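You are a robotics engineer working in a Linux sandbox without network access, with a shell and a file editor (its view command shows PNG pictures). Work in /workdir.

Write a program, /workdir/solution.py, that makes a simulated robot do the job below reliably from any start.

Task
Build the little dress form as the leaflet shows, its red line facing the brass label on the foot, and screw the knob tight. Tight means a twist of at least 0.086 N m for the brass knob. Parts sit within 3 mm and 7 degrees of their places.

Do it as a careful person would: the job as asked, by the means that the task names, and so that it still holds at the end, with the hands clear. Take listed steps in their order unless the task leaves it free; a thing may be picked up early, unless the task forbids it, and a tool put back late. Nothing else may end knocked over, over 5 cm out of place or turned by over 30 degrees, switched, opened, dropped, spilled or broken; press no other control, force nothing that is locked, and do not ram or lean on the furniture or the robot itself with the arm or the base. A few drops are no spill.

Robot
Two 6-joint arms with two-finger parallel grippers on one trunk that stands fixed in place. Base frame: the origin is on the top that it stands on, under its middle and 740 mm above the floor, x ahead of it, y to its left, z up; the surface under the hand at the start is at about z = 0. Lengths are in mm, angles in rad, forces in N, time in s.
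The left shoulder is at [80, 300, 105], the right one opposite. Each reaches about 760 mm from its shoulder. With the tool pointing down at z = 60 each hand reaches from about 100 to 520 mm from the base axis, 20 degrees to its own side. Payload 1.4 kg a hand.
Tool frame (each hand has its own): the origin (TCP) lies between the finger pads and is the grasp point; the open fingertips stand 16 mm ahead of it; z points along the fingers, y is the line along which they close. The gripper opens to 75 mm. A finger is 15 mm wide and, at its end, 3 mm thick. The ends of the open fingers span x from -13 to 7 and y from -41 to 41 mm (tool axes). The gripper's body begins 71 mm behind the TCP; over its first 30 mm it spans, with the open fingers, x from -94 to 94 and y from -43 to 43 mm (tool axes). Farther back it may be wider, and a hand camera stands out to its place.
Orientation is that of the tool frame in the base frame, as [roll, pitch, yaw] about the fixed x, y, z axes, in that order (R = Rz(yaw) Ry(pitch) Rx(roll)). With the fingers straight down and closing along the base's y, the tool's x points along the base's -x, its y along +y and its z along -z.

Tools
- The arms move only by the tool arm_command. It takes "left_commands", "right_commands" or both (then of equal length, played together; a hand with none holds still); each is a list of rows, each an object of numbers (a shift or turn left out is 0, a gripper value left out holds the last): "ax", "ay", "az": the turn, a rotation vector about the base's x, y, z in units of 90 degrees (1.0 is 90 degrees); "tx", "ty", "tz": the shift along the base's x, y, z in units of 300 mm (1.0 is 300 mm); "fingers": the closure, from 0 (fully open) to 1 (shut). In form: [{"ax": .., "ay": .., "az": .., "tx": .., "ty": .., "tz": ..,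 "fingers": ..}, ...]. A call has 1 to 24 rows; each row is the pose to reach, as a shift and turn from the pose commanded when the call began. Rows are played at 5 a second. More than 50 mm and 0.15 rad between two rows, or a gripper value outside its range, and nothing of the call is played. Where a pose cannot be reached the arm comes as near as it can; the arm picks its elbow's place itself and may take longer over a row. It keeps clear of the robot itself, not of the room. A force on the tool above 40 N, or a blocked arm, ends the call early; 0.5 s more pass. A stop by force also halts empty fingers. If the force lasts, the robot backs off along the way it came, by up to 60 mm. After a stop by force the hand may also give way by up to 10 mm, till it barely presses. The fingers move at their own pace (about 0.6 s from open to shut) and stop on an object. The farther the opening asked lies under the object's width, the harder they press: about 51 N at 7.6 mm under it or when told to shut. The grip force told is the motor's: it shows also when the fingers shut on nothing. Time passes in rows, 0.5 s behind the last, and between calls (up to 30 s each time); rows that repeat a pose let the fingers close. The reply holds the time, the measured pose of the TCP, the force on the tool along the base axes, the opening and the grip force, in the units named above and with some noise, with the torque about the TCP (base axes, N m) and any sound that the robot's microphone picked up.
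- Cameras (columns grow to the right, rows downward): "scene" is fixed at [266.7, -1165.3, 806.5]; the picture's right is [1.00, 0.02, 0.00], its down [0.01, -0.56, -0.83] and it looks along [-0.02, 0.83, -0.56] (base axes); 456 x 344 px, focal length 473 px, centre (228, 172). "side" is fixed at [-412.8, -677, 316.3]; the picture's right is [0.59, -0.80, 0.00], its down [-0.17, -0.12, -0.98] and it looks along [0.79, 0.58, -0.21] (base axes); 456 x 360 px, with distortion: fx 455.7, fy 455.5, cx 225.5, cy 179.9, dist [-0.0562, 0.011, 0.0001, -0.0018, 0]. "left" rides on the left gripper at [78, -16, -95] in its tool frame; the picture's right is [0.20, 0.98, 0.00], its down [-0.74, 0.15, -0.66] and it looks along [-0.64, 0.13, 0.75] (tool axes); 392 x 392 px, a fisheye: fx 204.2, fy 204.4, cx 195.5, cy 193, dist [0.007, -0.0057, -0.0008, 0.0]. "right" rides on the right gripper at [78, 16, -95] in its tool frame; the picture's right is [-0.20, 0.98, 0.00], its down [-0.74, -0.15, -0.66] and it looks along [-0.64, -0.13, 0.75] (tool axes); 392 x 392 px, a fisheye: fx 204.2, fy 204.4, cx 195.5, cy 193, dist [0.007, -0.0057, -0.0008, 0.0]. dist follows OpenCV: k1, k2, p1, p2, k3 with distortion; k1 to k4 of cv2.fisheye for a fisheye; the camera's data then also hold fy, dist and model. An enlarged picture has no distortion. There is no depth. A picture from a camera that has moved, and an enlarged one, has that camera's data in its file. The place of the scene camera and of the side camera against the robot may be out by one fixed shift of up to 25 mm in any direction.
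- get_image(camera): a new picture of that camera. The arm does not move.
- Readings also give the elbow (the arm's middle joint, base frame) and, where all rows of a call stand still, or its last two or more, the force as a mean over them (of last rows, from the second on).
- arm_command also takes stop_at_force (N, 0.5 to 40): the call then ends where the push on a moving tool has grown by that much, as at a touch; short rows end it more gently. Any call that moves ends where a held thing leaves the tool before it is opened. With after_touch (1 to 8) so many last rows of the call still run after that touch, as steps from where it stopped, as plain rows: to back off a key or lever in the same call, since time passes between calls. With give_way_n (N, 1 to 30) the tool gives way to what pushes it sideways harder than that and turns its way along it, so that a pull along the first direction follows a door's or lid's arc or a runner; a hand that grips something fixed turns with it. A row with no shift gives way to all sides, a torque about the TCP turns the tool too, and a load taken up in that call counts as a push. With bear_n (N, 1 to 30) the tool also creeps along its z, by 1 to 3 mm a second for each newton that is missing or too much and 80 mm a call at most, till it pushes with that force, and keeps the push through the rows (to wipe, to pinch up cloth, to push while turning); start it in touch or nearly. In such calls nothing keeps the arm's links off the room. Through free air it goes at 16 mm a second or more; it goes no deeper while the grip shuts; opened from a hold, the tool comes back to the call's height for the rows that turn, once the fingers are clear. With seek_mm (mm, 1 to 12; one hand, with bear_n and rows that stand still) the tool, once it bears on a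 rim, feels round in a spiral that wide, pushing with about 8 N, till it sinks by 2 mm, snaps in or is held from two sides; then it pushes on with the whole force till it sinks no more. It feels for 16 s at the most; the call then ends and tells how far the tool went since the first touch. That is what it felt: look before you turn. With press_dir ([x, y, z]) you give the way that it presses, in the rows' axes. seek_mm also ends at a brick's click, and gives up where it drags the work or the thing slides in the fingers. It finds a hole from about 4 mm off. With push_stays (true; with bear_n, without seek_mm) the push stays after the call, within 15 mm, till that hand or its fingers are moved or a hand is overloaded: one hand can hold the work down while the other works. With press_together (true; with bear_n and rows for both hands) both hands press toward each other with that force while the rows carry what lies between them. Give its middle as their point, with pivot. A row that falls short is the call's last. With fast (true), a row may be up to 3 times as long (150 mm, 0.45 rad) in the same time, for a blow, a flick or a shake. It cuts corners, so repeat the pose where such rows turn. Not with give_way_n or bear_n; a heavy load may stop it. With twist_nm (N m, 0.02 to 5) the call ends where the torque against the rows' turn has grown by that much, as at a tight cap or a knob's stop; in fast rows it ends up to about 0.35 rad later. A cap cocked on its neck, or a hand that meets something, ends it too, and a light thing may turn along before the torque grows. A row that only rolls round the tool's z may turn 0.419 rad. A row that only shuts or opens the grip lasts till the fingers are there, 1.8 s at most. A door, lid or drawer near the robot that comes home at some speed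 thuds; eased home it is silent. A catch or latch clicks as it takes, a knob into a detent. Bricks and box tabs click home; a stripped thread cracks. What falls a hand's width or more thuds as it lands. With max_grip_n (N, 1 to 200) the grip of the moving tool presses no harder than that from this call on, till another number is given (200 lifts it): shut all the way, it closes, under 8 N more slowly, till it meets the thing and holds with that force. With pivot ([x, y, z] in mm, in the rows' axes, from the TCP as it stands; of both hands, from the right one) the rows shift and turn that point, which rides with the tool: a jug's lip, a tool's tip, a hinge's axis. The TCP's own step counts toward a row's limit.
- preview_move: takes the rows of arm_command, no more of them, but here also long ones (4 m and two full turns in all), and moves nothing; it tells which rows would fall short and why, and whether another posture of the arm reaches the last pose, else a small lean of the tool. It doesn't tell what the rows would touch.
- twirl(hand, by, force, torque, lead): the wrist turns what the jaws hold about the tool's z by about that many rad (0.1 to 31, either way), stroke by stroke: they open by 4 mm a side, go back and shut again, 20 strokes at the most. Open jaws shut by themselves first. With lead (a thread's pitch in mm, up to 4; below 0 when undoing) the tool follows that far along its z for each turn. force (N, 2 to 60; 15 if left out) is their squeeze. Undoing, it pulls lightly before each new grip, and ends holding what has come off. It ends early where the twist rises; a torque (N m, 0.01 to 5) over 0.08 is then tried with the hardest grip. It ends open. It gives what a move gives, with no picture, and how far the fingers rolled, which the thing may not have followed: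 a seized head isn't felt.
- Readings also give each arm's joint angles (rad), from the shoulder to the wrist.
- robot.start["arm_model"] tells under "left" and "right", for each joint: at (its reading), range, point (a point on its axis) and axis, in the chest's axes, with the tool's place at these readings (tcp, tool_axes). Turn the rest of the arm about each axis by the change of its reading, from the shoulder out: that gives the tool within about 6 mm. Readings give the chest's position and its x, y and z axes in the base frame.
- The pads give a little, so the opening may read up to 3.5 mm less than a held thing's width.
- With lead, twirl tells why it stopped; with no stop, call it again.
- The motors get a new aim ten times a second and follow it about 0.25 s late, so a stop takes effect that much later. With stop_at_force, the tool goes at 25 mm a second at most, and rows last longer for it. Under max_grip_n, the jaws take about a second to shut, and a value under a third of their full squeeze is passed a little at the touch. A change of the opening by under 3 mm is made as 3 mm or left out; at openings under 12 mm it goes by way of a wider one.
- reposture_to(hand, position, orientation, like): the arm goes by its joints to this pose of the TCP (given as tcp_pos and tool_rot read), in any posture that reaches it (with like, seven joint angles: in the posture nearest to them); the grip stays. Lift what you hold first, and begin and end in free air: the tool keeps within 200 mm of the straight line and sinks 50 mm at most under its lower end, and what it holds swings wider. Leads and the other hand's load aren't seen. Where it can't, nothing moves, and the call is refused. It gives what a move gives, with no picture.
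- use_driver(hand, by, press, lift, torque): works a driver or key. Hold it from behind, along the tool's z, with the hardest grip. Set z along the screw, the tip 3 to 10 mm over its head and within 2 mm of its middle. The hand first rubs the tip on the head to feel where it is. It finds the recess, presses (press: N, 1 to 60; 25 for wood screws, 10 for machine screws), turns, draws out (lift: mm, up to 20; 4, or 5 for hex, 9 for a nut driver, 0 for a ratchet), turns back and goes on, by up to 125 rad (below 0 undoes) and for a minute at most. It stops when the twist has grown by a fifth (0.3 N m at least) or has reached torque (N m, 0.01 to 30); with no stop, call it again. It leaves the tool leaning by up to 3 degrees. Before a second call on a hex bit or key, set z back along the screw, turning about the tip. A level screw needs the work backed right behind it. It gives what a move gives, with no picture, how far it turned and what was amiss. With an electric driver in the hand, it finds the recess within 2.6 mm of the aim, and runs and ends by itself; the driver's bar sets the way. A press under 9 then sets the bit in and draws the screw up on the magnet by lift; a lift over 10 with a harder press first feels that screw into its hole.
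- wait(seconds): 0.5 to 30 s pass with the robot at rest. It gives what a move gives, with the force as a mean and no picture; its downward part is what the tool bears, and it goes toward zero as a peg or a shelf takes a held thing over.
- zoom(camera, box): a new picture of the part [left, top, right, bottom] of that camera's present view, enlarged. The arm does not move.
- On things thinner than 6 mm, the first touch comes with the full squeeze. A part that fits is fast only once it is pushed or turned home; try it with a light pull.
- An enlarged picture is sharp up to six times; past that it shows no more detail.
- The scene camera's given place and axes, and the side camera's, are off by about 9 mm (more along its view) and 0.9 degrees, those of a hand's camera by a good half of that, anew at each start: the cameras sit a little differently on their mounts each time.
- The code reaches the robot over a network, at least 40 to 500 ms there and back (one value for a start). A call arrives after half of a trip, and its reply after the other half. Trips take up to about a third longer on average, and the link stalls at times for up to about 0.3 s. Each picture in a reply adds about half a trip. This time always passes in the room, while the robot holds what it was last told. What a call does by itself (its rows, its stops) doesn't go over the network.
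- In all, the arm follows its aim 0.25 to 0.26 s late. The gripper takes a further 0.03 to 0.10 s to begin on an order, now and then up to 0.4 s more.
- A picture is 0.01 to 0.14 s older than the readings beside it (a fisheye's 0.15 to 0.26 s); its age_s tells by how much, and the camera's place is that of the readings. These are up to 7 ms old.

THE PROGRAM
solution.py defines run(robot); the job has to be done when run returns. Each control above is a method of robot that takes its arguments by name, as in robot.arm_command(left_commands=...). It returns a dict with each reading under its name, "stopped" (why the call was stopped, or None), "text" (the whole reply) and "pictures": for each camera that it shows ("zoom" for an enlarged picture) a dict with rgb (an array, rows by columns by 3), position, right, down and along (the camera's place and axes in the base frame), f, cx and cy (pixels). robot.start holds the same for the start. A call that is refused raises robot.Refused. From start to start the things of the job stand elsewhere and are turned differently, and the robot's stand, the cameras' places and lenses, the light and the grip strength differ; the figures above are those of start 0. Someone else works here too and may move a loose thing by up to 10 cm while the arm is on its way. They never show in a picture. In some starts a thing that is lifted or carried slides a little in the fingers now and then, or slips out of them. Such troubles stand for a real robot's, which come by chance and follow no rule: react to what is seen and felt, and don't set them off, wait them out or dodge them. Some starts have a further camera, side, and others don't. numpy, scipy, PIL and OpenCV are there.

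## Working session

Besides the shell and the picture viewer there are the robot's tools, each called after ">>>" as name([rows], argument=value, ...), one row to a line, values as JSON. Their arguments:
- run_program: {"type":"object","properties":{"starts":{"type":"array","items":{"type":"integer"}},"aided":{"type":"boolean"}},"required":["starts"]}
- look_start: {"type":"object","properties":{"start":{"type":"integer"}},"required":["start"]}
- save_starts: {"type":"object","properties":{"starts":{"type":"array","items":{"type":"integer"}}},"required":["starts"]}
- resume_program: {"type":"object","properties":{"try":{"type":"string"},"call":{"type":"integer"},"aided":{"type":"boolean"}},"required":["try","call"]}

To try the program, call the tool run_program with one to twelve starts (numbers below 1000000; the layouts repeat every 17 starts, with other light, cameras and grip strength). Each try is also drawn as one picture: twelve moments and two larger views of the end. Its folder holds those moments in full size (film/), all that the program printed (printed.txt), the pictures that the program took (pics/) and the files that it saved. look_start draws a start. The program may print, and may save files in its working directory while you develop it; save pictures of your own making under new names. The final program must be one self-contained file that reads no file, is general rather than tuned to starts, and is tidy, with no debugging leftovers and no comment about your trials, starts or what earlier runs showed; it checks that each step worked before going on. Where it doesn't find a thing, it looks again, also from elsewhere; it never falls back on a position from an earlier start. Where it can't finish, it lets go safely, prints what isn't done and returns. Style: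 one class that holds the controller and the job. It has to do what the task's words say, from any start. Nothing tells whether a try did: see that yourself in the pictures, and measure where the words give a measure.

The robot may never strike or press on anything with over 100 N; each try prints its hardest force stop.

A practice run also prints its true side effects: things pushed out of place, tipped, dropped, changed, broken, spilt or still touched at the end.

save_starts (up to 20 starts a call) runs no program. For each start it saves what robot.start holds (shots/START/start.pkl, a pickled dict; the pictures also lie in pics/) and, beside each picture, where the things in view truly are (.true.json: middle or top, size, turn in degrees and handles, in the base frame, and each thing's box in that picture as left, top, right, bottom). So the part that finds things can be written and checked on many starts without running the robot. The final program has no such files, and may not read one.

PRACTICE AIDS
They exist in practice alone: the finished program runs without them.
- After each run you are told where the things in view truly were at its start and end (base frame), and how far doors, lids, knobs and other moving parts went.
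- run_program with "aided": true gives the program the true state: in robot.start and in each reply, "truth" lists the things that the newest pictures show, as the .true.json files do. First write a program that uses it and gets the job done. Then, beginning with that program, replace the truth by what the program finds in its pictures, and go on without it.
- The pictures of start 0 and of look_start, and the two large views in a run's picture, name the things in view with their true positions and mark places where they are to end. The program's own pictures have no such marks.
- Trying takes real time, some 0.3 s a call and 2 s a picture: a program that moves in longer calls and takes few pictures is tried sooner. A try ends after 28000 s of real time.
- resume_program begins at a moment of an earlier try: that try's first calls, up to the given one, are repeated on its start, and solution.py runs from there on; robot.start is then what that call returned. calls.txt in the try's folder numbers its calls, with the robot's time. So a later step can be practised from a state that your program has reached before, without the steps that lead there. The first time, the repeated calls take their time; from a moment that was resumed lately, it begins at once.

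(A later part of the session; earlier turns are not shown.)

```bash
cd /workdir; cat src/d_core.py
```

```text
def hand_shapes():
    """The finger on the tool's +y side with its pad at y = 0, and the gripper's body."""
    return (loft([(z, a, b, b, x) for z, a, b, x in FINGER], 'black', oblong()),
            loft([(-200, 50, 40, 0, -44), (-62, 50, 46, 0, -44)], 'black', oblong()))


class Unfinished(Exception):
    """The job cannot go on; the message tells why."""


def require(condition, trouble):
    if not condition:
        raise Unfinished(trouble)


class DressForm:
    """Holds the robot's controller and does the job with it."""

    def __init__(self, robot):
        self.robot = robot
        self.reading = robot.start
        self.shapes = part_shapes()
        self.finger, self.palm = hand_shapes()
        self.random = np.random.default_rng(0)
        self.poses = {}  # in the base frame, or in the tool's frame while held
        self.holder = {}
        self.rested = {}  # where each part lay before it was last picked up
        self.hints = {}  # where to seek a lost part first
        self.upset = set()  # the parts that may have fallen over
        self.unread = set()  # the sections whose front is not certain yet
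        self.built = ['foot']
        self.cards = [(440, -900, 900)]  # (x of the front edge, lowest y, highest y) of what stands at the far side
        self.wall = 600  # y of the wall on the left
        self.slots = {name: slice(54 + 6 * i, 60 + 6 * i) for i, name in enumerate(ORDER)}
        self.cov = np.zeros((54 + 6 * len(ORDER),) * 2)
        self.arms = {}
        for i, hand in enumerate(SIDES):
            angles = self.read_angles(hand) - JOINT_PLAY
            self.arms[hand] = Record(errors=ARM_MEAN.copy(), slot=slice(27 * i, 27 * i + 27), angles=angles,
                                     goal=angles, aim=angles, heading=np.ones(6), table=None,
                                     lag=np.outer([-1, 1], JOINT_LAG + JOINT_PLAY))
            self.cov[self.arms[hand].slot, self.arms[hand].slot] = np.diag(ARM_SPREAD ** 2)
            # The readings are zeroed in the home posture: there the fingertips are where they are read.
            tool, jacobian = self.tool(hand)
            miss = (tool_at(hand, angles) - tool)[:3, 3] @ tool[:3, :3]
            self.update(jacobian[:3], np.eye(3), miss)

    # ------------------------------------------------------------ the belief

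    def tool(self, hand, camera=False):
        """Where a tool (or its camera) truly is, and how that depends on the filter's state."""
        arm = self.arms[hand]
        nudges = ARM_SPREAD * 1e-3
        errors = arm.errors + np.vstack([0 * nudges, np.diag(nudges)])
        frames = true_tool(hand, arm.angles, errors)
        if camera:
            frames = frames @ true_mount(hand, errors)
        jacobian = np.zeros((6, len(self.cov)))
        jacobian[:, arm.slot] = step_of(inverse(frames[0]) @ frames[1:]).T / nudges
        return frames[0], jacobian

    def part(self, name):
        """Where a part is in the base frame, and how that depends on the filter's state."""
        own = np.eye(len(self.cov))[self.slots[name]]
        if name not in self.holder:
            return self.poses[name], own
        tool, jacobian = self.tool(self.holder[name])
        return tool @ self.poses[name], own + adjoint(inverse(self.poses[name])) @ jacobian

    def update(self, jacobian, information, pull):
        """A Kalman step for a measurement in information form."""
        cross = self.cov @ jacobian.T
        gain = cross @ inverse(np.eye(len(pull)) + information @ jacobian @ cross)
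        change = gain @ pull
        self.cov -= gain @ information @ cross.T
        self.cov = (self.cov + self.cov.T) / 2
        for arm in self.arms.values():
            arm.errors += change[arm.slot]
        for name in self.poses:
            self.poses[name] = self.poses[name] @ pose(change[self.slots[name]])

    def believe(self, name, frame, spread, jacobian=None):
        """Sets a part's pose anew; with a jacobian it shares the errors of what it was derived from."""
        slot = self.slots[name]
        jacobian = np.zeros((6, len(self.cov))) if jacobian is None else jacobian
        rows = jacobian @ self.cov
        self.cov[slot], self.cov[:, slot] = rows, rows.T
        self.cov[slot, slot] = rows @ jacobian.T + np.diag(np.square(spread))
        self.poses[name] = frame

    def doubt(self, name, spread):
        self.cov[self.slots[name], self.slots[name]] += np.diag(np.square(spread))

    def angles_to(self, hand, tool):
        """The readings at which the tool truly has these poses."""
        errors = self.arms[hand].errors
        angles = angles_for(hand, inverse(stand_of(hand, errors)) @ tool @ inverse(pose(errors[WOBBLE])))
        return angles - bent_by(errors, angles - bent_by(errors, angles))

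    # ------------------------------------------------------------ moving

    def read_angles(self, hand):
        tool = at(*self.reading[hand + '_tcp_pos'])
        tool[:3, :3] = Rotation.from_euler('xyz', self.reading[hand + '_tool_rot']).as_matrix()
        joints = np.array(self.reading[hand + '_joint angles'])[[0, 1, 3, 4, 5, 6]]
        return joints + np.nan_to_num(angles_for(hand, tool) - joints).clip(-0.005, 0.005) / 2

    def gap(self, hand):
        return self.reading[hand + '_finger_gap']

    def take_reading(self, reply):
        self.reading = reply
        for hand, arm in self.arms.items():
            angles = self.read_angles(hand) - JOINT_PLAY * arm.heading
            moved = np.abs(angles - arm.angles).max()
            arm.angles = angles
            if moved > 0:
                keep = 0.8 * np.exp(-moved / 0.3)
                index = np.arange(len(self.cov))[arm.slot][WOBBLE]
                arm.errors[WOBBLE] *= keep
                self.cov[index] *= keep
                self.cov[:, index] *= keep
                self.cov[index, index] += (1 - keep ** 2) * ARM_SPREAD[WOBBLE] ** 2

    def send(self, hand, aims, fingers=None, **options):
        """Plays joint aims as rows, one each; returns whether they all were reached."""
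        arm = self.arms[hand]
        for first in range(0, len(aims), 21):
            start, frames = tool_at(hand, arm.aim), tool_at(hand, np.array(aims[first:first + 21]))
            steps = np.c_[(frames - start)[:, :3, 3] / 300, step_of(frames @ inverse(start))[:, 3:] / (90 * DEG)]
            rows = [dict(zip(('tx', 'ty', 'tz', 'ax', 'ay', 'az'), step.tolist())) for step in steps]
            if fingers is not None:
                for row in rows:
                    row['fingers'] = float(fingers)
            self.take_reading(self.robot.arm_command(**{hand + '_commands': rows}, **options))
            arm.aim = aims[first + len(rows) - 1]
            if self.reading['stopped'] or 'out of reach' in self.reading['text']:
                self.regain(hand)
                return False
        return True

    def regain(self, hand):
        """Makes the arm's command known again, as it is lost when a call ends early."""
        arm = self.arms[hand]
        arm.aim = arm.goal = arm.angles.clip(JOINT_LOW + 0.01, JOINT_HIGH - 0.01)
        tool = tool_at(hand, arm.aim)
        try:
            self.take_reading(self.robot.reposture_to(
                hand=hand, position=tool[:3, 3].tolist(), like=np.insert(arm.aim, 2, 0).tolist(),
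                orientation=Rotation.from_matrix(tool[:3, :3]).as_euler('xyz').tolist()))
        except self.robot.Refused:
            pass

    def follow(self, hand, path, pace=40.0, rest=1, learn=0.6, **options):
        """Moves through joint angles at `pace` mm a row, aiming ahead of each joint by its friction."""
        arm = self.arms[hand]
        begin, aims = arm.goal, [arm.aim]
        for goal in self.between(hand, [arm.goal, *path], pace)[1:]:
            arm.heading = np.where((arm.goal - goal) * arm.heading > 0.0015, -arm.heading, arm.heading)
            arm.goal = np.where((goal - arm.goal) * arm.heading > 0, goal, arm.goal)
            aim = arm.goal + np.where(arm.heading > 0, arm.lag[1], arm.lag[0])
            aims.append(aim.clip(JOINT_LOW + 0.005, JOINT_HIGH - 0.005))
        aims = self.between(hand, aims, 47)[1:]
        if not self.send(hand, aims + aims[-1:] * rest, **options):
            return False
        if learn:
            miss = (arm.goal - arm.angles).clip(-0.012, 0.012)
            shared = min(0.6, np.abs(arm.goal - begin).max() / 0.4)
            arm.lag += learn * miss * np.where(np.outer([-1, 1], arm.heading) > 0, 1, shared)
            middle, width = arm.lag.mean(0), np.ptp(arm.lag, axis=0).clip(JOINT_LAG, 4 * JOINT_LAG)
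            arm.lag = middle.clip(-0.03, 0.03) + np.outer([-0.5, 0.5], width)
            arm.goal = arm.goal - miss
        return True

    @staticmethod
    def between(hand, path, pace):
        """The path with enough joint angles put in for steps of at most `pace` mm."""
        dense = [path[0]]
        for a, b in zip(path, path[1:]):
            frames = tool_at(hand, np.linspace(a, b, 9))
            steps = step_of(inverse(frames[:-1]) @ frames[1:])
            length = 8 * np.linalg.norm(steps.reshape(-1, 2, 3) * [[1], [330]], axis=2).max()
            dense += list(np.linspace(a, b, int(length / pace) + 2)[1:])
        return dense

    def line_to(self, hand, tool):
        """Joint angles along the straight way from where the tool is meant to be to that pose."""
        start = true_tool(hand, self.arms[hand].goal, self.arms[hand].errors)
        step = step_of(inverse(start) @ tool)
        count = int(max(np.linalg.norm(step[:3]) / 15, np.linalg.norm(step[3:]) / 0.08)) + 1
        return self.angles_to(hand, start @ pose(np.linspace(0 * step, step, count + 1)[1:]))

    def press(self, hand, direction, rows, force):
        """Lets the tool creep straight on, about 3 mm a row, till it pushes with that force; returns how far it went."""
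        arm, start = self.arms[hand], self.tool(hand)[0]
        ends = tool_at(hand, self.angles_to(hand, at(*np.outer(direction, [0, 10])) @ start))[:, :3, 3]
        way = unit(ends[1] - ends[0])
        whole = self.send(hand, [arm.aim] * rows, bear_n=force, press_dir=way.tolist())
        went = (self.tool(hand)[0] - start)[:3, 3] @ direction
        if whole:
            arm.aim, arm.goal = angles_for(hand, at(*went * way) @ tool_at(hand, arm.aim)), arm.angles
        return went

    def set_jaws(self, hand, gap, force=200):
        rows = 3 if force > 100 else 7 if force > 8 else 14
        return self.send(hand, [self.arms[hand].aim] * rows, np.clip(1 - gap / OPEN_GAP, 0, 1), max_grip_n=force)

    # ------------------------------------------------------------ looking

    def picture(self, hand, points=None):
        """A picture from a hand's camera: all of its view, or enlarged around points in the base frame."""
        arm = self.arms[hand]
        if points is None:
            data = self.robot.get_image(camera=hand)['pictures'][hand]
        else:
            pixels = project(arm.lens, carry(inverse(self.tool(hand, True)[0]), points))
            low, high = pixels.min(0).clip(0, arm.lens.size), pixels.max(0).clip(0, arm.lens.size)
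            half = np.clip((high - low).max() / 2 + 5, 33, 130)
            middle = ((low + high) / 2).clip(half, arm.lens.size - half)
            data = self.robot.zoom(camera=hand, box=[*(middle - half).tolist(), *(middle + half).tolist()])
            data = data['pictures']['zoom']
        return as_picture(data, arm.table)

    def blockers(self, hand, skip=None):
        """The solids that may hide things from a camera, each with its pose in the camera's frame."""
        back = inverse(self.tool(hand, True)[0])
        found = [(self.finger, back @ self.tool(h)[0] @ at(y=side * self.gap(h) / 2) @ np.diag([1, side, 1, 1]), 1.2)
                 for h in SIDES for side in (1, -1)] + [(self.palm, back @ self.tool(h)[0], 1.2) for h in SIDES]
        for name in self.poses:
            if name != skip:
                frame = back @ self.part(name)[0]
                found += [(solid, frame, 0.3) for solid in self.shapes[name]]
        return [(solid, inverse(frame), grow) for solid, frame, grow in found]

    @staticmethod
    def unblocked(points, blockers):
        free = points[:, 2] > 15
        for solid, back, grow in blockers:
            free &= ~hides(solid, back[:3, 3], carry(back, points), grow)
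        return free

    def edges(self, name, frame, picture, blockers, count):
        """About `count` samples of a part's visible edges, for its pose in the camera's frame."""
        eye, solids = inverse(frame)[:3, 3], self.shapes[name]
        spacing = 9 * max(solid.radius for solid in solids) / np.linalg.norm(eye) / count
        for _ in range(2):
            found = []
            for solid in solids:
                samples = edge_samples(solid, eye, max(spacing, 1.5 / picture.focal[0]))
                free = np.ones(len(samples['point']), bool)
                for other in solids:
                    if other is not solid:
                        free &= ~hides(other, eye, samples['point'])
                found.append({key: value[free] for key, value in samples.items()})
            found = {key: np.concatenate([f[key] for f in found]) for key in found[0]}
            seen = carry(frame, found['point'])
            free = shows(picture, project(picture, seen), 5)
            free[free] = self.unblocked(seen[free], blockers)
            if not 2 < free.sum() < count / 2:
                break
            spacing *= max(0.2, free.sum() / count)
        if free.sum() < 12:
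            return None
        edges = Record(**{key: value[free] for key, value in found.items()}, share=free.mean())
        edges.pixel = project(picture, seen[free])
        slopes = np.stack([project(picture, seen[free] + 0.01 * axis) - edges.pixel for axis in frame[:3, :3].T], -1)
        normal = unit((slopes @ edges.along[..., None])[..., 0])[:, ::-1] * [1, -1]
        gradient = (normal[:, None] @ slopes)[:, 0] * 100
        sign = np.where((gradient * edges.outward).sum(1) < 0, -1, 1)[:, None]
        edges.normal = normal * sign
        edges.jacobian = np.c_[gradient, np.cross(edges.point, gradient)] * sign
        return edges

    def search(self, name, frame, cov, picture, blockers, tries=600):
        """The likeliest change of a part's pose by its colours alone, with its score from 0 to 1."""
        edges = self.edges(name, frame, picture, blockers, 70)
        if edges is None:
            return np.zeros(6), 0.0
        size = np.ptp(edges.pixel, axis=0).max()
        values, vectors = np.linalg.eigh(cov)
        root = vectors * np.sqrt(values.clip(0))
        mean, scatter = np.zeros(6), 1.3 * np.eye(6)
        for width in (0.09, 0.05, 0.03):
            draws = mean + self.random.normal(size=(tries, 6)) @ scatter
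            draws[0] = mean
            pixels = project(picture, carry(frame @ pose(draws @ root.T), edges.point)).swapaxes(0, 1)
            step = max(1.3, width * size) * edges.normal[:, None]
            inside, outside = sample(picture.colour, pixels - step), sample(picture.colour, pixels + step)
            beyond = np.where((edges.outer < 0)[:, None], 1 - likeness(outside, edges.inner),
                              likeness(outside, edges.outer))
            scores = (likeness(inside, edges.inner) * (0.3 + 0.7 * beyond)).mean(0)
            best = np.argsort(0.002 * (draws ** 2).sum(1) - scores)[:max(8, tries // 30)]
            mean = draws[best[0]]
            scatter = np.linalg.cholesky(np.cov(draws[best].T) * 0.7 + 1e-6 * np.eye(6)).T
        return root @ mean, scores[best[0]]

    def match(self, name, frame, cov, picture, blockers, change):
        """Fits a part's edges to a picture, starting from a change of its pose."""
        scale = 1.0 if picture.lens is None else 0.6
        for reach, blur in ((9, 3.5), (5, 1.8), (4, 1.1)):
            edges = self.edges(name, frame @ pose(change), picture, blockers, 260)
            if edges is None:
                return None
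            offsets, scores = find_edges(picture, edges, max(3, int(reach * scale)))
            blur, start, rows = max(0.8, blur * scale), change, np.arange(len(offsets))
            for _ in range(4):
                moved = edges.jacobian @ (change - start)
                weights = scores * np.exp(-0.5 * ((offsets - moved[:, None]) / blur) ** 2)
                best = weights.argmax(1)
                trust = weights[rows, best] / (weights.sum(1) + 0.08)
                weighted = edges.jacobian.T * trust / (2 * blur ** 2)
                information = weighted @ edges.jacobian
                pull = weighted @ (offsets[rows, best] + edges.jacobian @ start)
                change = cov @ np.linalg.solve(np.eye(6) + information @ cov, pull)
        return Record(change=change, information=information, pull=pull, edges=edges, trust=trust,
                      quality=(trust > 0.4).mean(), share=edges.share)

    def in_view(self, name, hand):
        """A part's pose in a camera's frame, and how that depends on the filter's state."""
        (camera, of_camera), (part, of_part) = self.tool(hand, True), self.part(name)
        frame = inverse(camera) @ part
        return frame, of_part - adjoint(inverse(frame)) @ of_camera

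    def leeway(self, name):
        """How far a part may have been shifted unnoticed."""
        if name in self.holder:
            return 4 * IN_JAWS
        return ON_STACK if name in self.built[1:] else on_table(self.poses[name], 4, 0.08)

    def measure(self, name, hand, picture, least=0.55, fine=False):
        """Measures a part in a picture: True if it is there, False if not, and None if it is hidden.

        A fine measurement only refines the pose, and of the mounted shoulder it takes the stud alone.
        """
        frame, jacobian = self.in_view(name, hand)
        cov, blockers = jacobian @ self.cov @ jacobian.T, self.blockers(hand, name)
        shape = 'stud' if fine and name == 'shoulder' and name in self.built else name
        edges = self.edges(shape, frame, picture, blockers, 70)
        if edges is None:
            return None
        unsure = np.sqrt(np.median(((edges.jacobian @ cov) * edges.jacobian).sum(1)))
        if shape == name and edges.share < (0.2 if unsure > 3 else 0.05):
            return None

        def best_fit(cov, searches):
            starts = [np.zeros(6)] + [self.search(shape, frame, cov, picture, blockers)[0] for _ in range(searches)]
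            fits = [self.match(shape, frame, cov, picture, blockers, start) for start in starts]
            return max(filter(None, fits), key=lambda fit: fit.quality, default=Record(quality=0))

        fit = best_fit(cov, int(unsure > 1.2))
        if fit.quality < 0.85 and edges.share > 0.15 and not fine:
            shifted = best_fit(cov + np.diag(self.leeway(name) ** 2), 2)
            if shifted.quality > max(fit.quality + 0.13, least + 0.15):
                self.doubt(name, self.leeway(name))
                fit = shifted
        if fit.quality < least:
            return False if edges.share > 0.25 else None
        self.absorb(fit, jacobian)
        return True

    def absorb(self, fit, jacobian):
        soften = inverse(np.eye(6) + fit.information * SHAPE_SPREAD ** 2)
        self.update(jacobian, soften @ fit.information, soften @ fit.pull)

    def look_at(self, hand, names, points=None):
        """Measures parts in one enlarged picture, which shows these points or else the whole parts."""
        if points is None:
            points = np.vstack([self.corners(name) for name in names])
        picture = self.picture(hand, points)
        return [self.measure(name, hand, picture) for name in names]

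    def corners(self, name, margin=4):
        points = np.vstack([solid.points for solid in self.shapes[name]])
        box = np.meshgrid(*zip(points.min(0) - margin, points.max(0) + margin))
        return carry(self.part(name)[0], np.stack(box, -1).reshape(-1, 3))
```

```bash
cd /workdir; cat src/e_plan.py
```

```text
    # ------------------------------------------------------------ finding free ways

    @staticmethod
    def other(hand):
        return 'left' if hand == 'right' else 'right'

    def balls(self, hand, angles, gap=OPEN_GAP, loaded=True):
        """Where the balls of an arm, and of what it holds, truly are at these readings."""
        errors = self.arms[hand].errors
        load = [np.c_[carry(self.poses[name], balls[:, :3]), balls[:, 3]] for name, holder in self.holder.items()
                if holder == hand and loaded for balls in map(filling, self.shapes[name])]
        middles, radii = arm_balls(hand, angles + bent_by(errors, angles), gap, load)
        return carry(stand_of(hand, errors), middles), radii

    def clearance(self, hand, angles, gap=OPEN_GAP, near=None, moved=None, partner=None):
        """How far an arm stays from everything, for (n, 6) readings.

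        `near` lists parts that the fingers are about to work on: they may then come close to those and
        to the table.  `moved` is a part to leave out, and `partner` the other arm's posture.
        """
        other = self.other(hand)
        read, radii = arm_balls(hand, angles, gap)
        least = np.minimum(ball_gaps(read[:, 11:], radii[11:], BODY_BALLS[:, :3], BODY_BALLS[:, 3]),
                           ball_gaps(read[:, 16:], radii[16:], read[:, 2:6], radii[2:6]))
        middles, radii = self.balls(hand, angles, gap, near is None)
        middles, radii = middles[:, 4:], radii[4:]
        beside = self.balls(other, self.arms[other].angles if partner is None else partner)
        least = np.minimum(least, ball_gaps(middles, radii, *beside) - 8)
        allowed = np.zeros(len(radii))
        if near is not None:
            allowed[-2 * len(FINGER_BALLS):] = 12
        floor = 90 if self.missing() and self.tool(hand)[0][2, 3] > 140 else 0
        gaps = np.minimum(middles[..., 2] + allowed - floor, self.wall - middles[..., 1])
        for front, low, high in self.cards:
            ahead = np.maximum(0.94 * (front - middles[..., 0]) + 0.34 * middles[..., 2], middles[..., 2] - 275)
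            aside = np.abs(middles[..., 1] - (low + high) / 2) - (high - low) / 2
            gaps = np.minimum(gaps, corner_distance(ahead, aside) + allowed)
        for name, frame in self.poses.items():
            if name == moved or name in self.holder:
                continue
            close = ((middles - frame[:3, 3]) ** 2).sum(-1) < 170 ** 2
            local = carry(inverse(frame), middles[close])
            distance = np.min([distance_to(solid, local) for solid in self.shapes[name]], 0)
            if near is not None and name in near:
                distance += np.broadcast_to(allowed, close.shape)[close]
            elif near is None and name in self.built:
                distance -= 8  # the stack topples at a touch
            gaps[close] = np.minimum(gaps[close], distance)
        return np.minimum(least, (gaps - radii).min(-1))

    def route(self, hand, goal):
        """Joint angles that lead to the goal through free air, or None."""
        start, gap = self.arms[hand].goal, self.gap(hand)
        ends = self.clearance(hand, np.array([start, goal]), gap)

        def free(a, b):
            """Whether the straight ways from the postures a to b are free; near the ends they may be tight."""
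            way = a[..., None, :] + np.linspace(0, 1, 22)[:, None] * (b - a)[..., None, :]
            needed = np.minimum(16, np.min([end - 1.5 + 25 * np.linalg.norm(way - angles, axis=-1)
                                            for end, angles in zip(ends, (start, goal))], 0))
            return (self.clearance(hand, way.reshape(-1, 6), gap).reshape(needed.shape) > needed).all(-1)

        if free(start, goal):
            return [goal]
        for spread in (0.15, 0.3, 0.5, 0.8):
            share = self.random.choice([0, 0.2, 0.5, 0.8, 1], (90, 1))
            stops = start + share * (goal - start) + spread * (self.random.normal(size=(90, 6)) - [0, 0.7, 0.5, 0, 0, 0])
            stops = stops[room_in_joints(stops) > 0.03]
            stops = stops[self.clearance(hand, stops, gap) > 16]
            if not len(stops):
                continue
            first, last = stops[free(start, stops)], stops[free(stops, goal)]
            ways = sorted(([a, b, goal] for a in first for b in last),
                          key=lambda way: np.linalg.norm(np.diff([start] + way, axis=0), axis=1).sum())
            for way in ways[:25]:
                if free(way[0], way[1]):
                    return way
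        return None

    def move(self, hand, goal, pace=40.0):
        way = self.route(hand, goal) if room_in_joints(goal) > 0.01 else None
        if way is None or not self.follow(hand, way, pace, rest=2):
            return False
        arrived = np.linalg.norm((tool_at(hand, self.arms[hand].angles) - tool_at(hand, goal))[:3, 3]) < 25
        if not arrived:
            self.regain(hand)
        return arrived

    def rise(self, hand, tool):
        """Moves to a pose, raised over all that stands on the table if the arm reaches that high."""
        return any(self.move(hand, self.angles_to(hand, at(z=max(0, height - tool[2, 3])) @ tool))
                   for height in (150, 115, 0))

    def travel(self, hand, goal):
        """Moves to these readings; a low tool goes up first if it has far to go."""
        tool = self.tool(hand)[0]
        if tool[2, 3] < 130 and np.linalg.norm((tool_at(hand, goal) - tool)[:2, 3]) > 70:
            self.rise(hand, tool)
        return self.move(hand, goal)

    def approach(self, hand, tool):
        """Travels to a pose from high above it, after a look whether anything has been moved."""
        if self.tool(hand)[0][2, 3] < 130:
            self.rise(hand, self.tool(hand)[0])
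        return (self.rise(hand, tool) and self.review(hand, self.picture(hand))
                and self.move(hand, self.angles_to(hand, tool), 22))

    def glide(self, hand, tool, pace=15.0, **options):
        """Moves the tool straight to a pose nearby."""
        way = self.line_to(hand, tool)
        return room_in_joints(way).min() > 0.005 and self.follow(hand, way, pace, **options)

    def park(self, hand):
        return np.abs(self.arms[hand].goal - PARKED).max() < 0.01 or self.travel(hand, PARKED)

    def settle(self, hand, tool, learn):
        """Comes down onto a pose with every joint arriving from one side, which makes friction repeatable."""
        goal, above = self.angles_to(hand, at(z=[0, 6]) @ tool)
        heading = np.where(np.abs(goal - above) > 0.001, np.sign(goal - above), self.arms[hand].heading)
        back = goal - heading * np.maximum(np.abs(goal - above), 0.009)
        return room_in_joints(goal) > 0.005 and self.follow(hand, [back, back, goal], 6, learn=learn)

    def rate(self, hand, tools, lifts, gaps, axially=False, **options):
        """From 0 to 1: how well an arm can take these tool poses, each withdrawn by each of the lifts."""
        angles = self.angles_to(hand, withdrawn(tools[..., None, :, :], np.array(lifts), axially))
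        score = ((room_in_joints(angles).min(-1) - 0.03) / 0.15).clip(0, 1)
        gaps = np.broadcast_to(gaps, score.shape)
        for gap in np.unique(gaps):
            for i in range(len(lifts)):
                able = np.argwhere((score > 0) & (gaps == gap))
                for first in range(0, len(able), 400):
                    some = tuple(able[first:first + 400].T)
                    free = self.clearance(hand, angles[some][:, i], gap, partner=PARKED, **options)
                    score[some] = np.minimum(score[some], ((free - 1) / 10).clip(0, 1))
        return score * (1 - 0.05 * np.nan_to_num(np.abs(angles[..., 0, 4:] - JOINT_ZERO[4:]).sum(-1)))

    def take_view(self, hand, points, slopes, distances, prefer, partners=()):
        """Brings a hand's camera to where it has a free sight of all the points; false if there is no such place.

        It looks down and stands off within the limits `slopes` and `distances`.  `prefer` scores (n, 3) unit
        directions toward the camera, and `partners` are postures that the other arm is yet to take.
        """
        arm, other = self.arms[hand], self.other(hand)
        limits = np.array([(-np.pi, np.pi), np.radians(slopes), distances, (-2, 2), (-0.6, 0.6), (0, 0.35)])
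        bearing, slope, distance, roll, aside, raised = self.random.uniform(*limits.T, (20000, 6)).T
        sights = at(*points.mean(0)) @ pointing(bearing, 90 * DEG - slope) @ at(z=-distance, yaw=roll)
        eyes = sights @ at(roll=aside, pitch=raised)
        tools = eyes @ at(*np.negative(CAMERA_MOUNT[hand][:3]))
        angles = self.angles_to(hand, tools)
        score = (prefer(-sights[:, :3, 2]) - distance / 500 - 0.15 * np.abs(aside) - 0.05 * np.abs(roll)
                 - 0.04 * np.abs(np.nan_to_num(angles) - arm.goal).max(1))
        able = np.flatnonzero(room_in_joints(angles) > 0.06)
        shown = shows(arm.lens, project(arm.lens, carry(inverse(tools[able] @ pose(CAMERA_MOUNT[hand])), points)), 15)
        seen = carry(inverse(eyes[able]), points)
        able = able[(shown & (seen[..., 0] > -0.5 * seen[..., 2])).all(1)]  # the fingers hide what lies lower
        able = able[np.argsort(-score[able])]
        middles, radii = (part[:-2 * len(FINGER_BALLS)] for part in self.balls(other, self.arms[other].angles, loaded=False))
        for point in points:
            line = eyes[able, None, :3, 3] + np.linspace(0, 0.85, 12)[:, None] * (point - eyes[able, None, :3, 3])
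            able = able[ball_gaps(line, np.linspace(0, 10, 12), middles, radii) > 0]
        for first in range(0, len(able), 150):
            some = able[first:first + 150]
            free = np.min([self.clearance(hand, angles[some], partner=partner) for partner in (None, *partners)], 0) > 22
            if free.any() and self.travel(hand, angles[some[free.argmax()]]):
                return True
        return False

    # ------------------------------------------------------------ choosing grasps

    @staticmethod
    def grasps(name):
        """The ways to grip a part: the tool's poses in its frame, the widths, and how good they are for placing it."""
        z, y, width = GRIP[name]
        tilts = np.arange(-177, 181, 3 if name in ROUND else 6)
        heights = np.interp(np.abs(tilts), [70, 110], [z, z if name == 'knob' else HEIGHT[name] - z])
        holds = [(z, y, width, yaw, tilt, 1) for yaw in ([0] if name in ROUND else [0, 180]) for z, tilt in zip(heights, tilts)]
        if name == 'shoulder':
            holds += [(55, 0, 5.5, yaw, tilt, 0.55) for yaw in range(0, 360, 30) for tilt in range(-45, 112, 6)]
        elif name in KEYED:
            holds += [(HEIGHT[name] + 11.5, 0, 21.9 if yaw % 180 else 11.9, yaw, tilt, 0.7)
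                      for yaw in range(0, 360, 90) for tilt in range(-45, 88, 6)]
        z, y, widths, yaw, tilt, worth = np.array(holds, float).T
        worth *= np.select([tilt < -45, tilt > 85], [0.55, 0.7], 1) * (1 - 0.002 * np.abs(tilt - (70 if name == 'knob' else 33)))
        tools = at(y=y, z=z) @ pointing(yaw * DEG, tilt * DEG)
        if name in KEYED:  # by top and underside, beside the tenon: for one that lies on its side
            x, y, turn, roll = np.reshape(np.meshgrid([-20, 20], [-8, 8], np.arange(0, 121, 15) * DEG, [-1, 1]), (4, -1))
            yaw = np.arctan2(-y * np.sin(turn), -x * 0.4 * np.cos(turn))
            flat = at(x, y, HEIGHT[name] / 2) @ pointing(yaw, 90 * DEG) @ at(yaw=roll * 90 * DEG)
            tools, widths, worth = np.vstack([tools, flat]), np.r_[widths, 0 * x + HEIGHT[name]], np.r_[worth, 0 * x]
        return Record(tools=tools @ at(z=-9), widths=widths, worth=worth)

    @staticmethod
    def spins(name, frame):
        """The turns about its own axis that leave a part the same, and the jaws level."""
        if name not in ROUND:
            return np.array([0, np.pi] if name == 'plate' else [0])
        if abs(frame[2, 2]) < 0.8:
            return np.arctan2(frame[2, 1], frame[2, 0]) + np.array([0, np.pi])
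        return np.arange(0, 360, 15) * DEG

    def seat(self, name):
        """Where a part belongs, with the height of its peg's tip above that."""
        peg = PEG[name]
        height = sum(HEIGHT[n] for n in ORDER[ORDER.index(peg):ORDER.index(name)])
        return self.poses[peg] @ at(z=height), PEG_TIP[peg] - height

    def rate_grasps(self, hand, name, frames, tools, widths, on_stack=False):
        """For each of (n, 4, 4) places of a part and each grasp: the score and the best spin."""
        spins = self.spins(name, frames[0])
        lifts = [0, self.seat(name)[1] + ARRIVAL[-1]] if on_stack else [0, HOVER / 2, HOVER]
        score = self.rate(hand, frames[:, None, None] @ at(yaw=spins)[:, None] @ tools, lifts, opening(widths),
                          on_edge(name, frames[0]), near=self.built[-2:] + [PEG[name]], moved=name)
        return score.max(1), spins[score.argmax(1)]

    def room_at(self, name, spots):
        """How far spots are from the other parts on the table."""
        return np.min([distance_to(self.shapes[n][0], carry(inverse(frame), np.atleast_2d(spots)))
                       for n, frame in self.poses.items() if n != name and n not in self.holder], 0)

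    def free_places(self, name, lying=False):
        """Poses in which a part may be set down on the table, the roomiest first."""
        spots = np.stack(np.meshgrid(np.arange(210, 451, 30), np.arange(-450, 451, 30), 15), -1).reshape(-1, 3)
        room = np.minimum(self.room_at(name, spots), 90 - np.hypot(spots[:, 0] - 330, spots[:, 1] / 3) / 10)
        chosen = []
        for i in np.argsort(-room):
            if room[i] > 58 and len(chosen) < 8 and all(np.linalg.norm(spots[i] - spot) > 85 for spot in chosen):
                chosen.append(spots[i])
        rests = resting_poses(name, self.shapes[name], TIPS[name][0] * lying)
        return np.array([at(*spot[:2]) @ rest for spot in chosen for rest in rests]).reshape(-1, 4, 4)

    def plan(self, name):
        """The best next carry of a part: to the stack, to a place from where that is possible, or to the other hand."""
        grasps, frame = self.grasps(name), self.poses[name]
        take, give, plans = {}, {}, []

        def propose(way, score, hand, k, place=np.eye(4)):
            spin = at(yaw=take[hand][1][0, k])
            plans.append(Record(way=way, score=score, hand=hand, grip=spin @ grasps.tools[k], width=grasps.widths[k],
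                                place=place @ inverse(spin)))

        for hand in SIDES:
            take[hand] = self.rate_grasps(hand, name, frame[None], grasps.tools, grasps.widths)
            give[hand] = self.rate_grasps(hand, name, self.seat(name)[0][None], grasps.tools, grasps.widths, True)
            score = np.minimum(take[hand][0][0], give[hand][0][0]) * grasps.worth
            propose('stack', score.max(), hand, score.argmax())
            score = 0.1 * take[hand][0][0] * np.where(np.isin(grasps.widths, [GRIP[name][2], HEIGHT[name]]), 1, 0.3)
            propose('hand', score.max(), hand, score.argmax())
        places = self.free_places(name, name == 'knob' and tilt_of(frame) > 0.5)
        direct = max(plan.score for plan in plans if plan.way == 'stack')
        if direct < 0.5 and len(places):
            def through(hand, ends):
                """The score of each place with the best grasp that also suits the other end of the way."""
                ks = np.flatnonzero(ends > 0)
                ks = ks[np.argsort(-ends[ks] * grasps.worth[ks])][:40]
                if not len(ks):
                    return np.zeros((3, len(places)))
                score, turns = self.rate_grasps(hand, name, places, grasps.tools[ks], grasps.widths[ks])
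                score = np.minimum(score, ends[ks]) * grasps.worth[ks]
                best = score.argmax(1)
                return score.max(1), ks[best], turns[range(len(places)), best]

            onward = np.max([through(hand, give[hand][0][0])[0] for hand in SIDES], 0)
            for hand in SIDES:
                first, ks, turns = through(hand, take[hand][0][0])
                score = 0.75 * np.minimum(first, onward) ** 0.8 * np.maximum(first, onward) ** 0.2 * (onward > 1.3 * direct)
                i = score.argmax()
                propose('table', score[i], hand, int(ks[i]), places[i] @ at(yaw=turns[i]))
        best = max(plans, key=lambda plan: plan.score)
        return best if best.score > 0 else None

    def second_grasps(self, name):
        """The grasps of a held part that leave room between the hands: their poses, widths and worth."""
        giver, grasps = self.holder[name], self.grasps(name)
        spins = self.spins(name, np.eye(4))
        grips = (at(yaw=spins)[:, None] @ grasps.tools).reshape(-1, 4, 4)
        widths, room = np.tile(grasps.widths, len(spins)), np.full(len(grips), 9.0)
        for width in np.unique(widths):
            some, held = widths == width, self.gap(giver)
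            for gaps, back in (((opening(width), held), 20), ((opening(width), held), 0), ((width, opening(held)), 0),
                               ((width, held), 0)):
                taking, giving = map(hand_balls, (self.other(giver), giver), gaps)
                radii = [balls[:, 3] + 8 * (balls[:, 3] > 11) for balls in (taking, giving)]
                middles = carry(self.poses[name] @ grips[some] @ at(z=-back), taking[:, :3])
                room[some] = np.minimum(room[some], ball_gaps(middles, radii[0], giving[:, :3], radii[1]))
        upright = np.where(tilt_of(grips) > 140 * DEG, 1, 0.1)
        return grips[room > 2], widths[room > 2], (room * upright)[room > 2]

    def meeting(self, name):
        """How the free hand can take a held part in the air, best so that it can then set it down upright."""
        giver, (grips, widths, worth) = self.holder[name], self.second_grasps(name)
        taker = self.other(giver)
        limits = np.array([(230, 420), (-200, 200), (150, 340), (-2.2, 0.6), (0.2, 2.2), (-np.pi, np.pi)])
        x, y, z, yaw, tilt, roll = self.random.uniform(*limits.T, (6000, 6)).T
        offers = at(x, y, z) @ pointing(yaw * SIDES[giver], tilt) @ at(yaw=roll)
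        offers = offers[np.hypot(*(offers[:, :2, 3] - self.poses['foot'][:2, 3]).T) > 130]
        offers = offers[self.rate(giver, offers, [-15, 0, 35], OPEN_GAP, True) > 0.6][:400]
        ks = np.argsort(-worth * self.random.uniform(size=len(worth)))[:100]
        tools = (offers @ self.poses[name])[:, None] @ grips[ks]
        scores = self.rate(taker, tools, [0, 70], OPEN_GAP, True).clip(max=0.7) * worth[ks] * (600 - offers[:, 2:3, 3])
        for i, j in np.argwhere(scores > 0)[np.argsort(-scores[scores > 0])]:
            offer = self.angles_to(giver, offers[i])
            links = [part[:11] for part in self.balls(giver, offer)]
            if ball_gaps(*self.balls(taker, self.angles_to(taker, tools[i, j])), *links) > 20:
                return Record(offer=offer, grip=grips[ks[j]], width=widths[ks[j]], score=scores[i, j])
        return None
```

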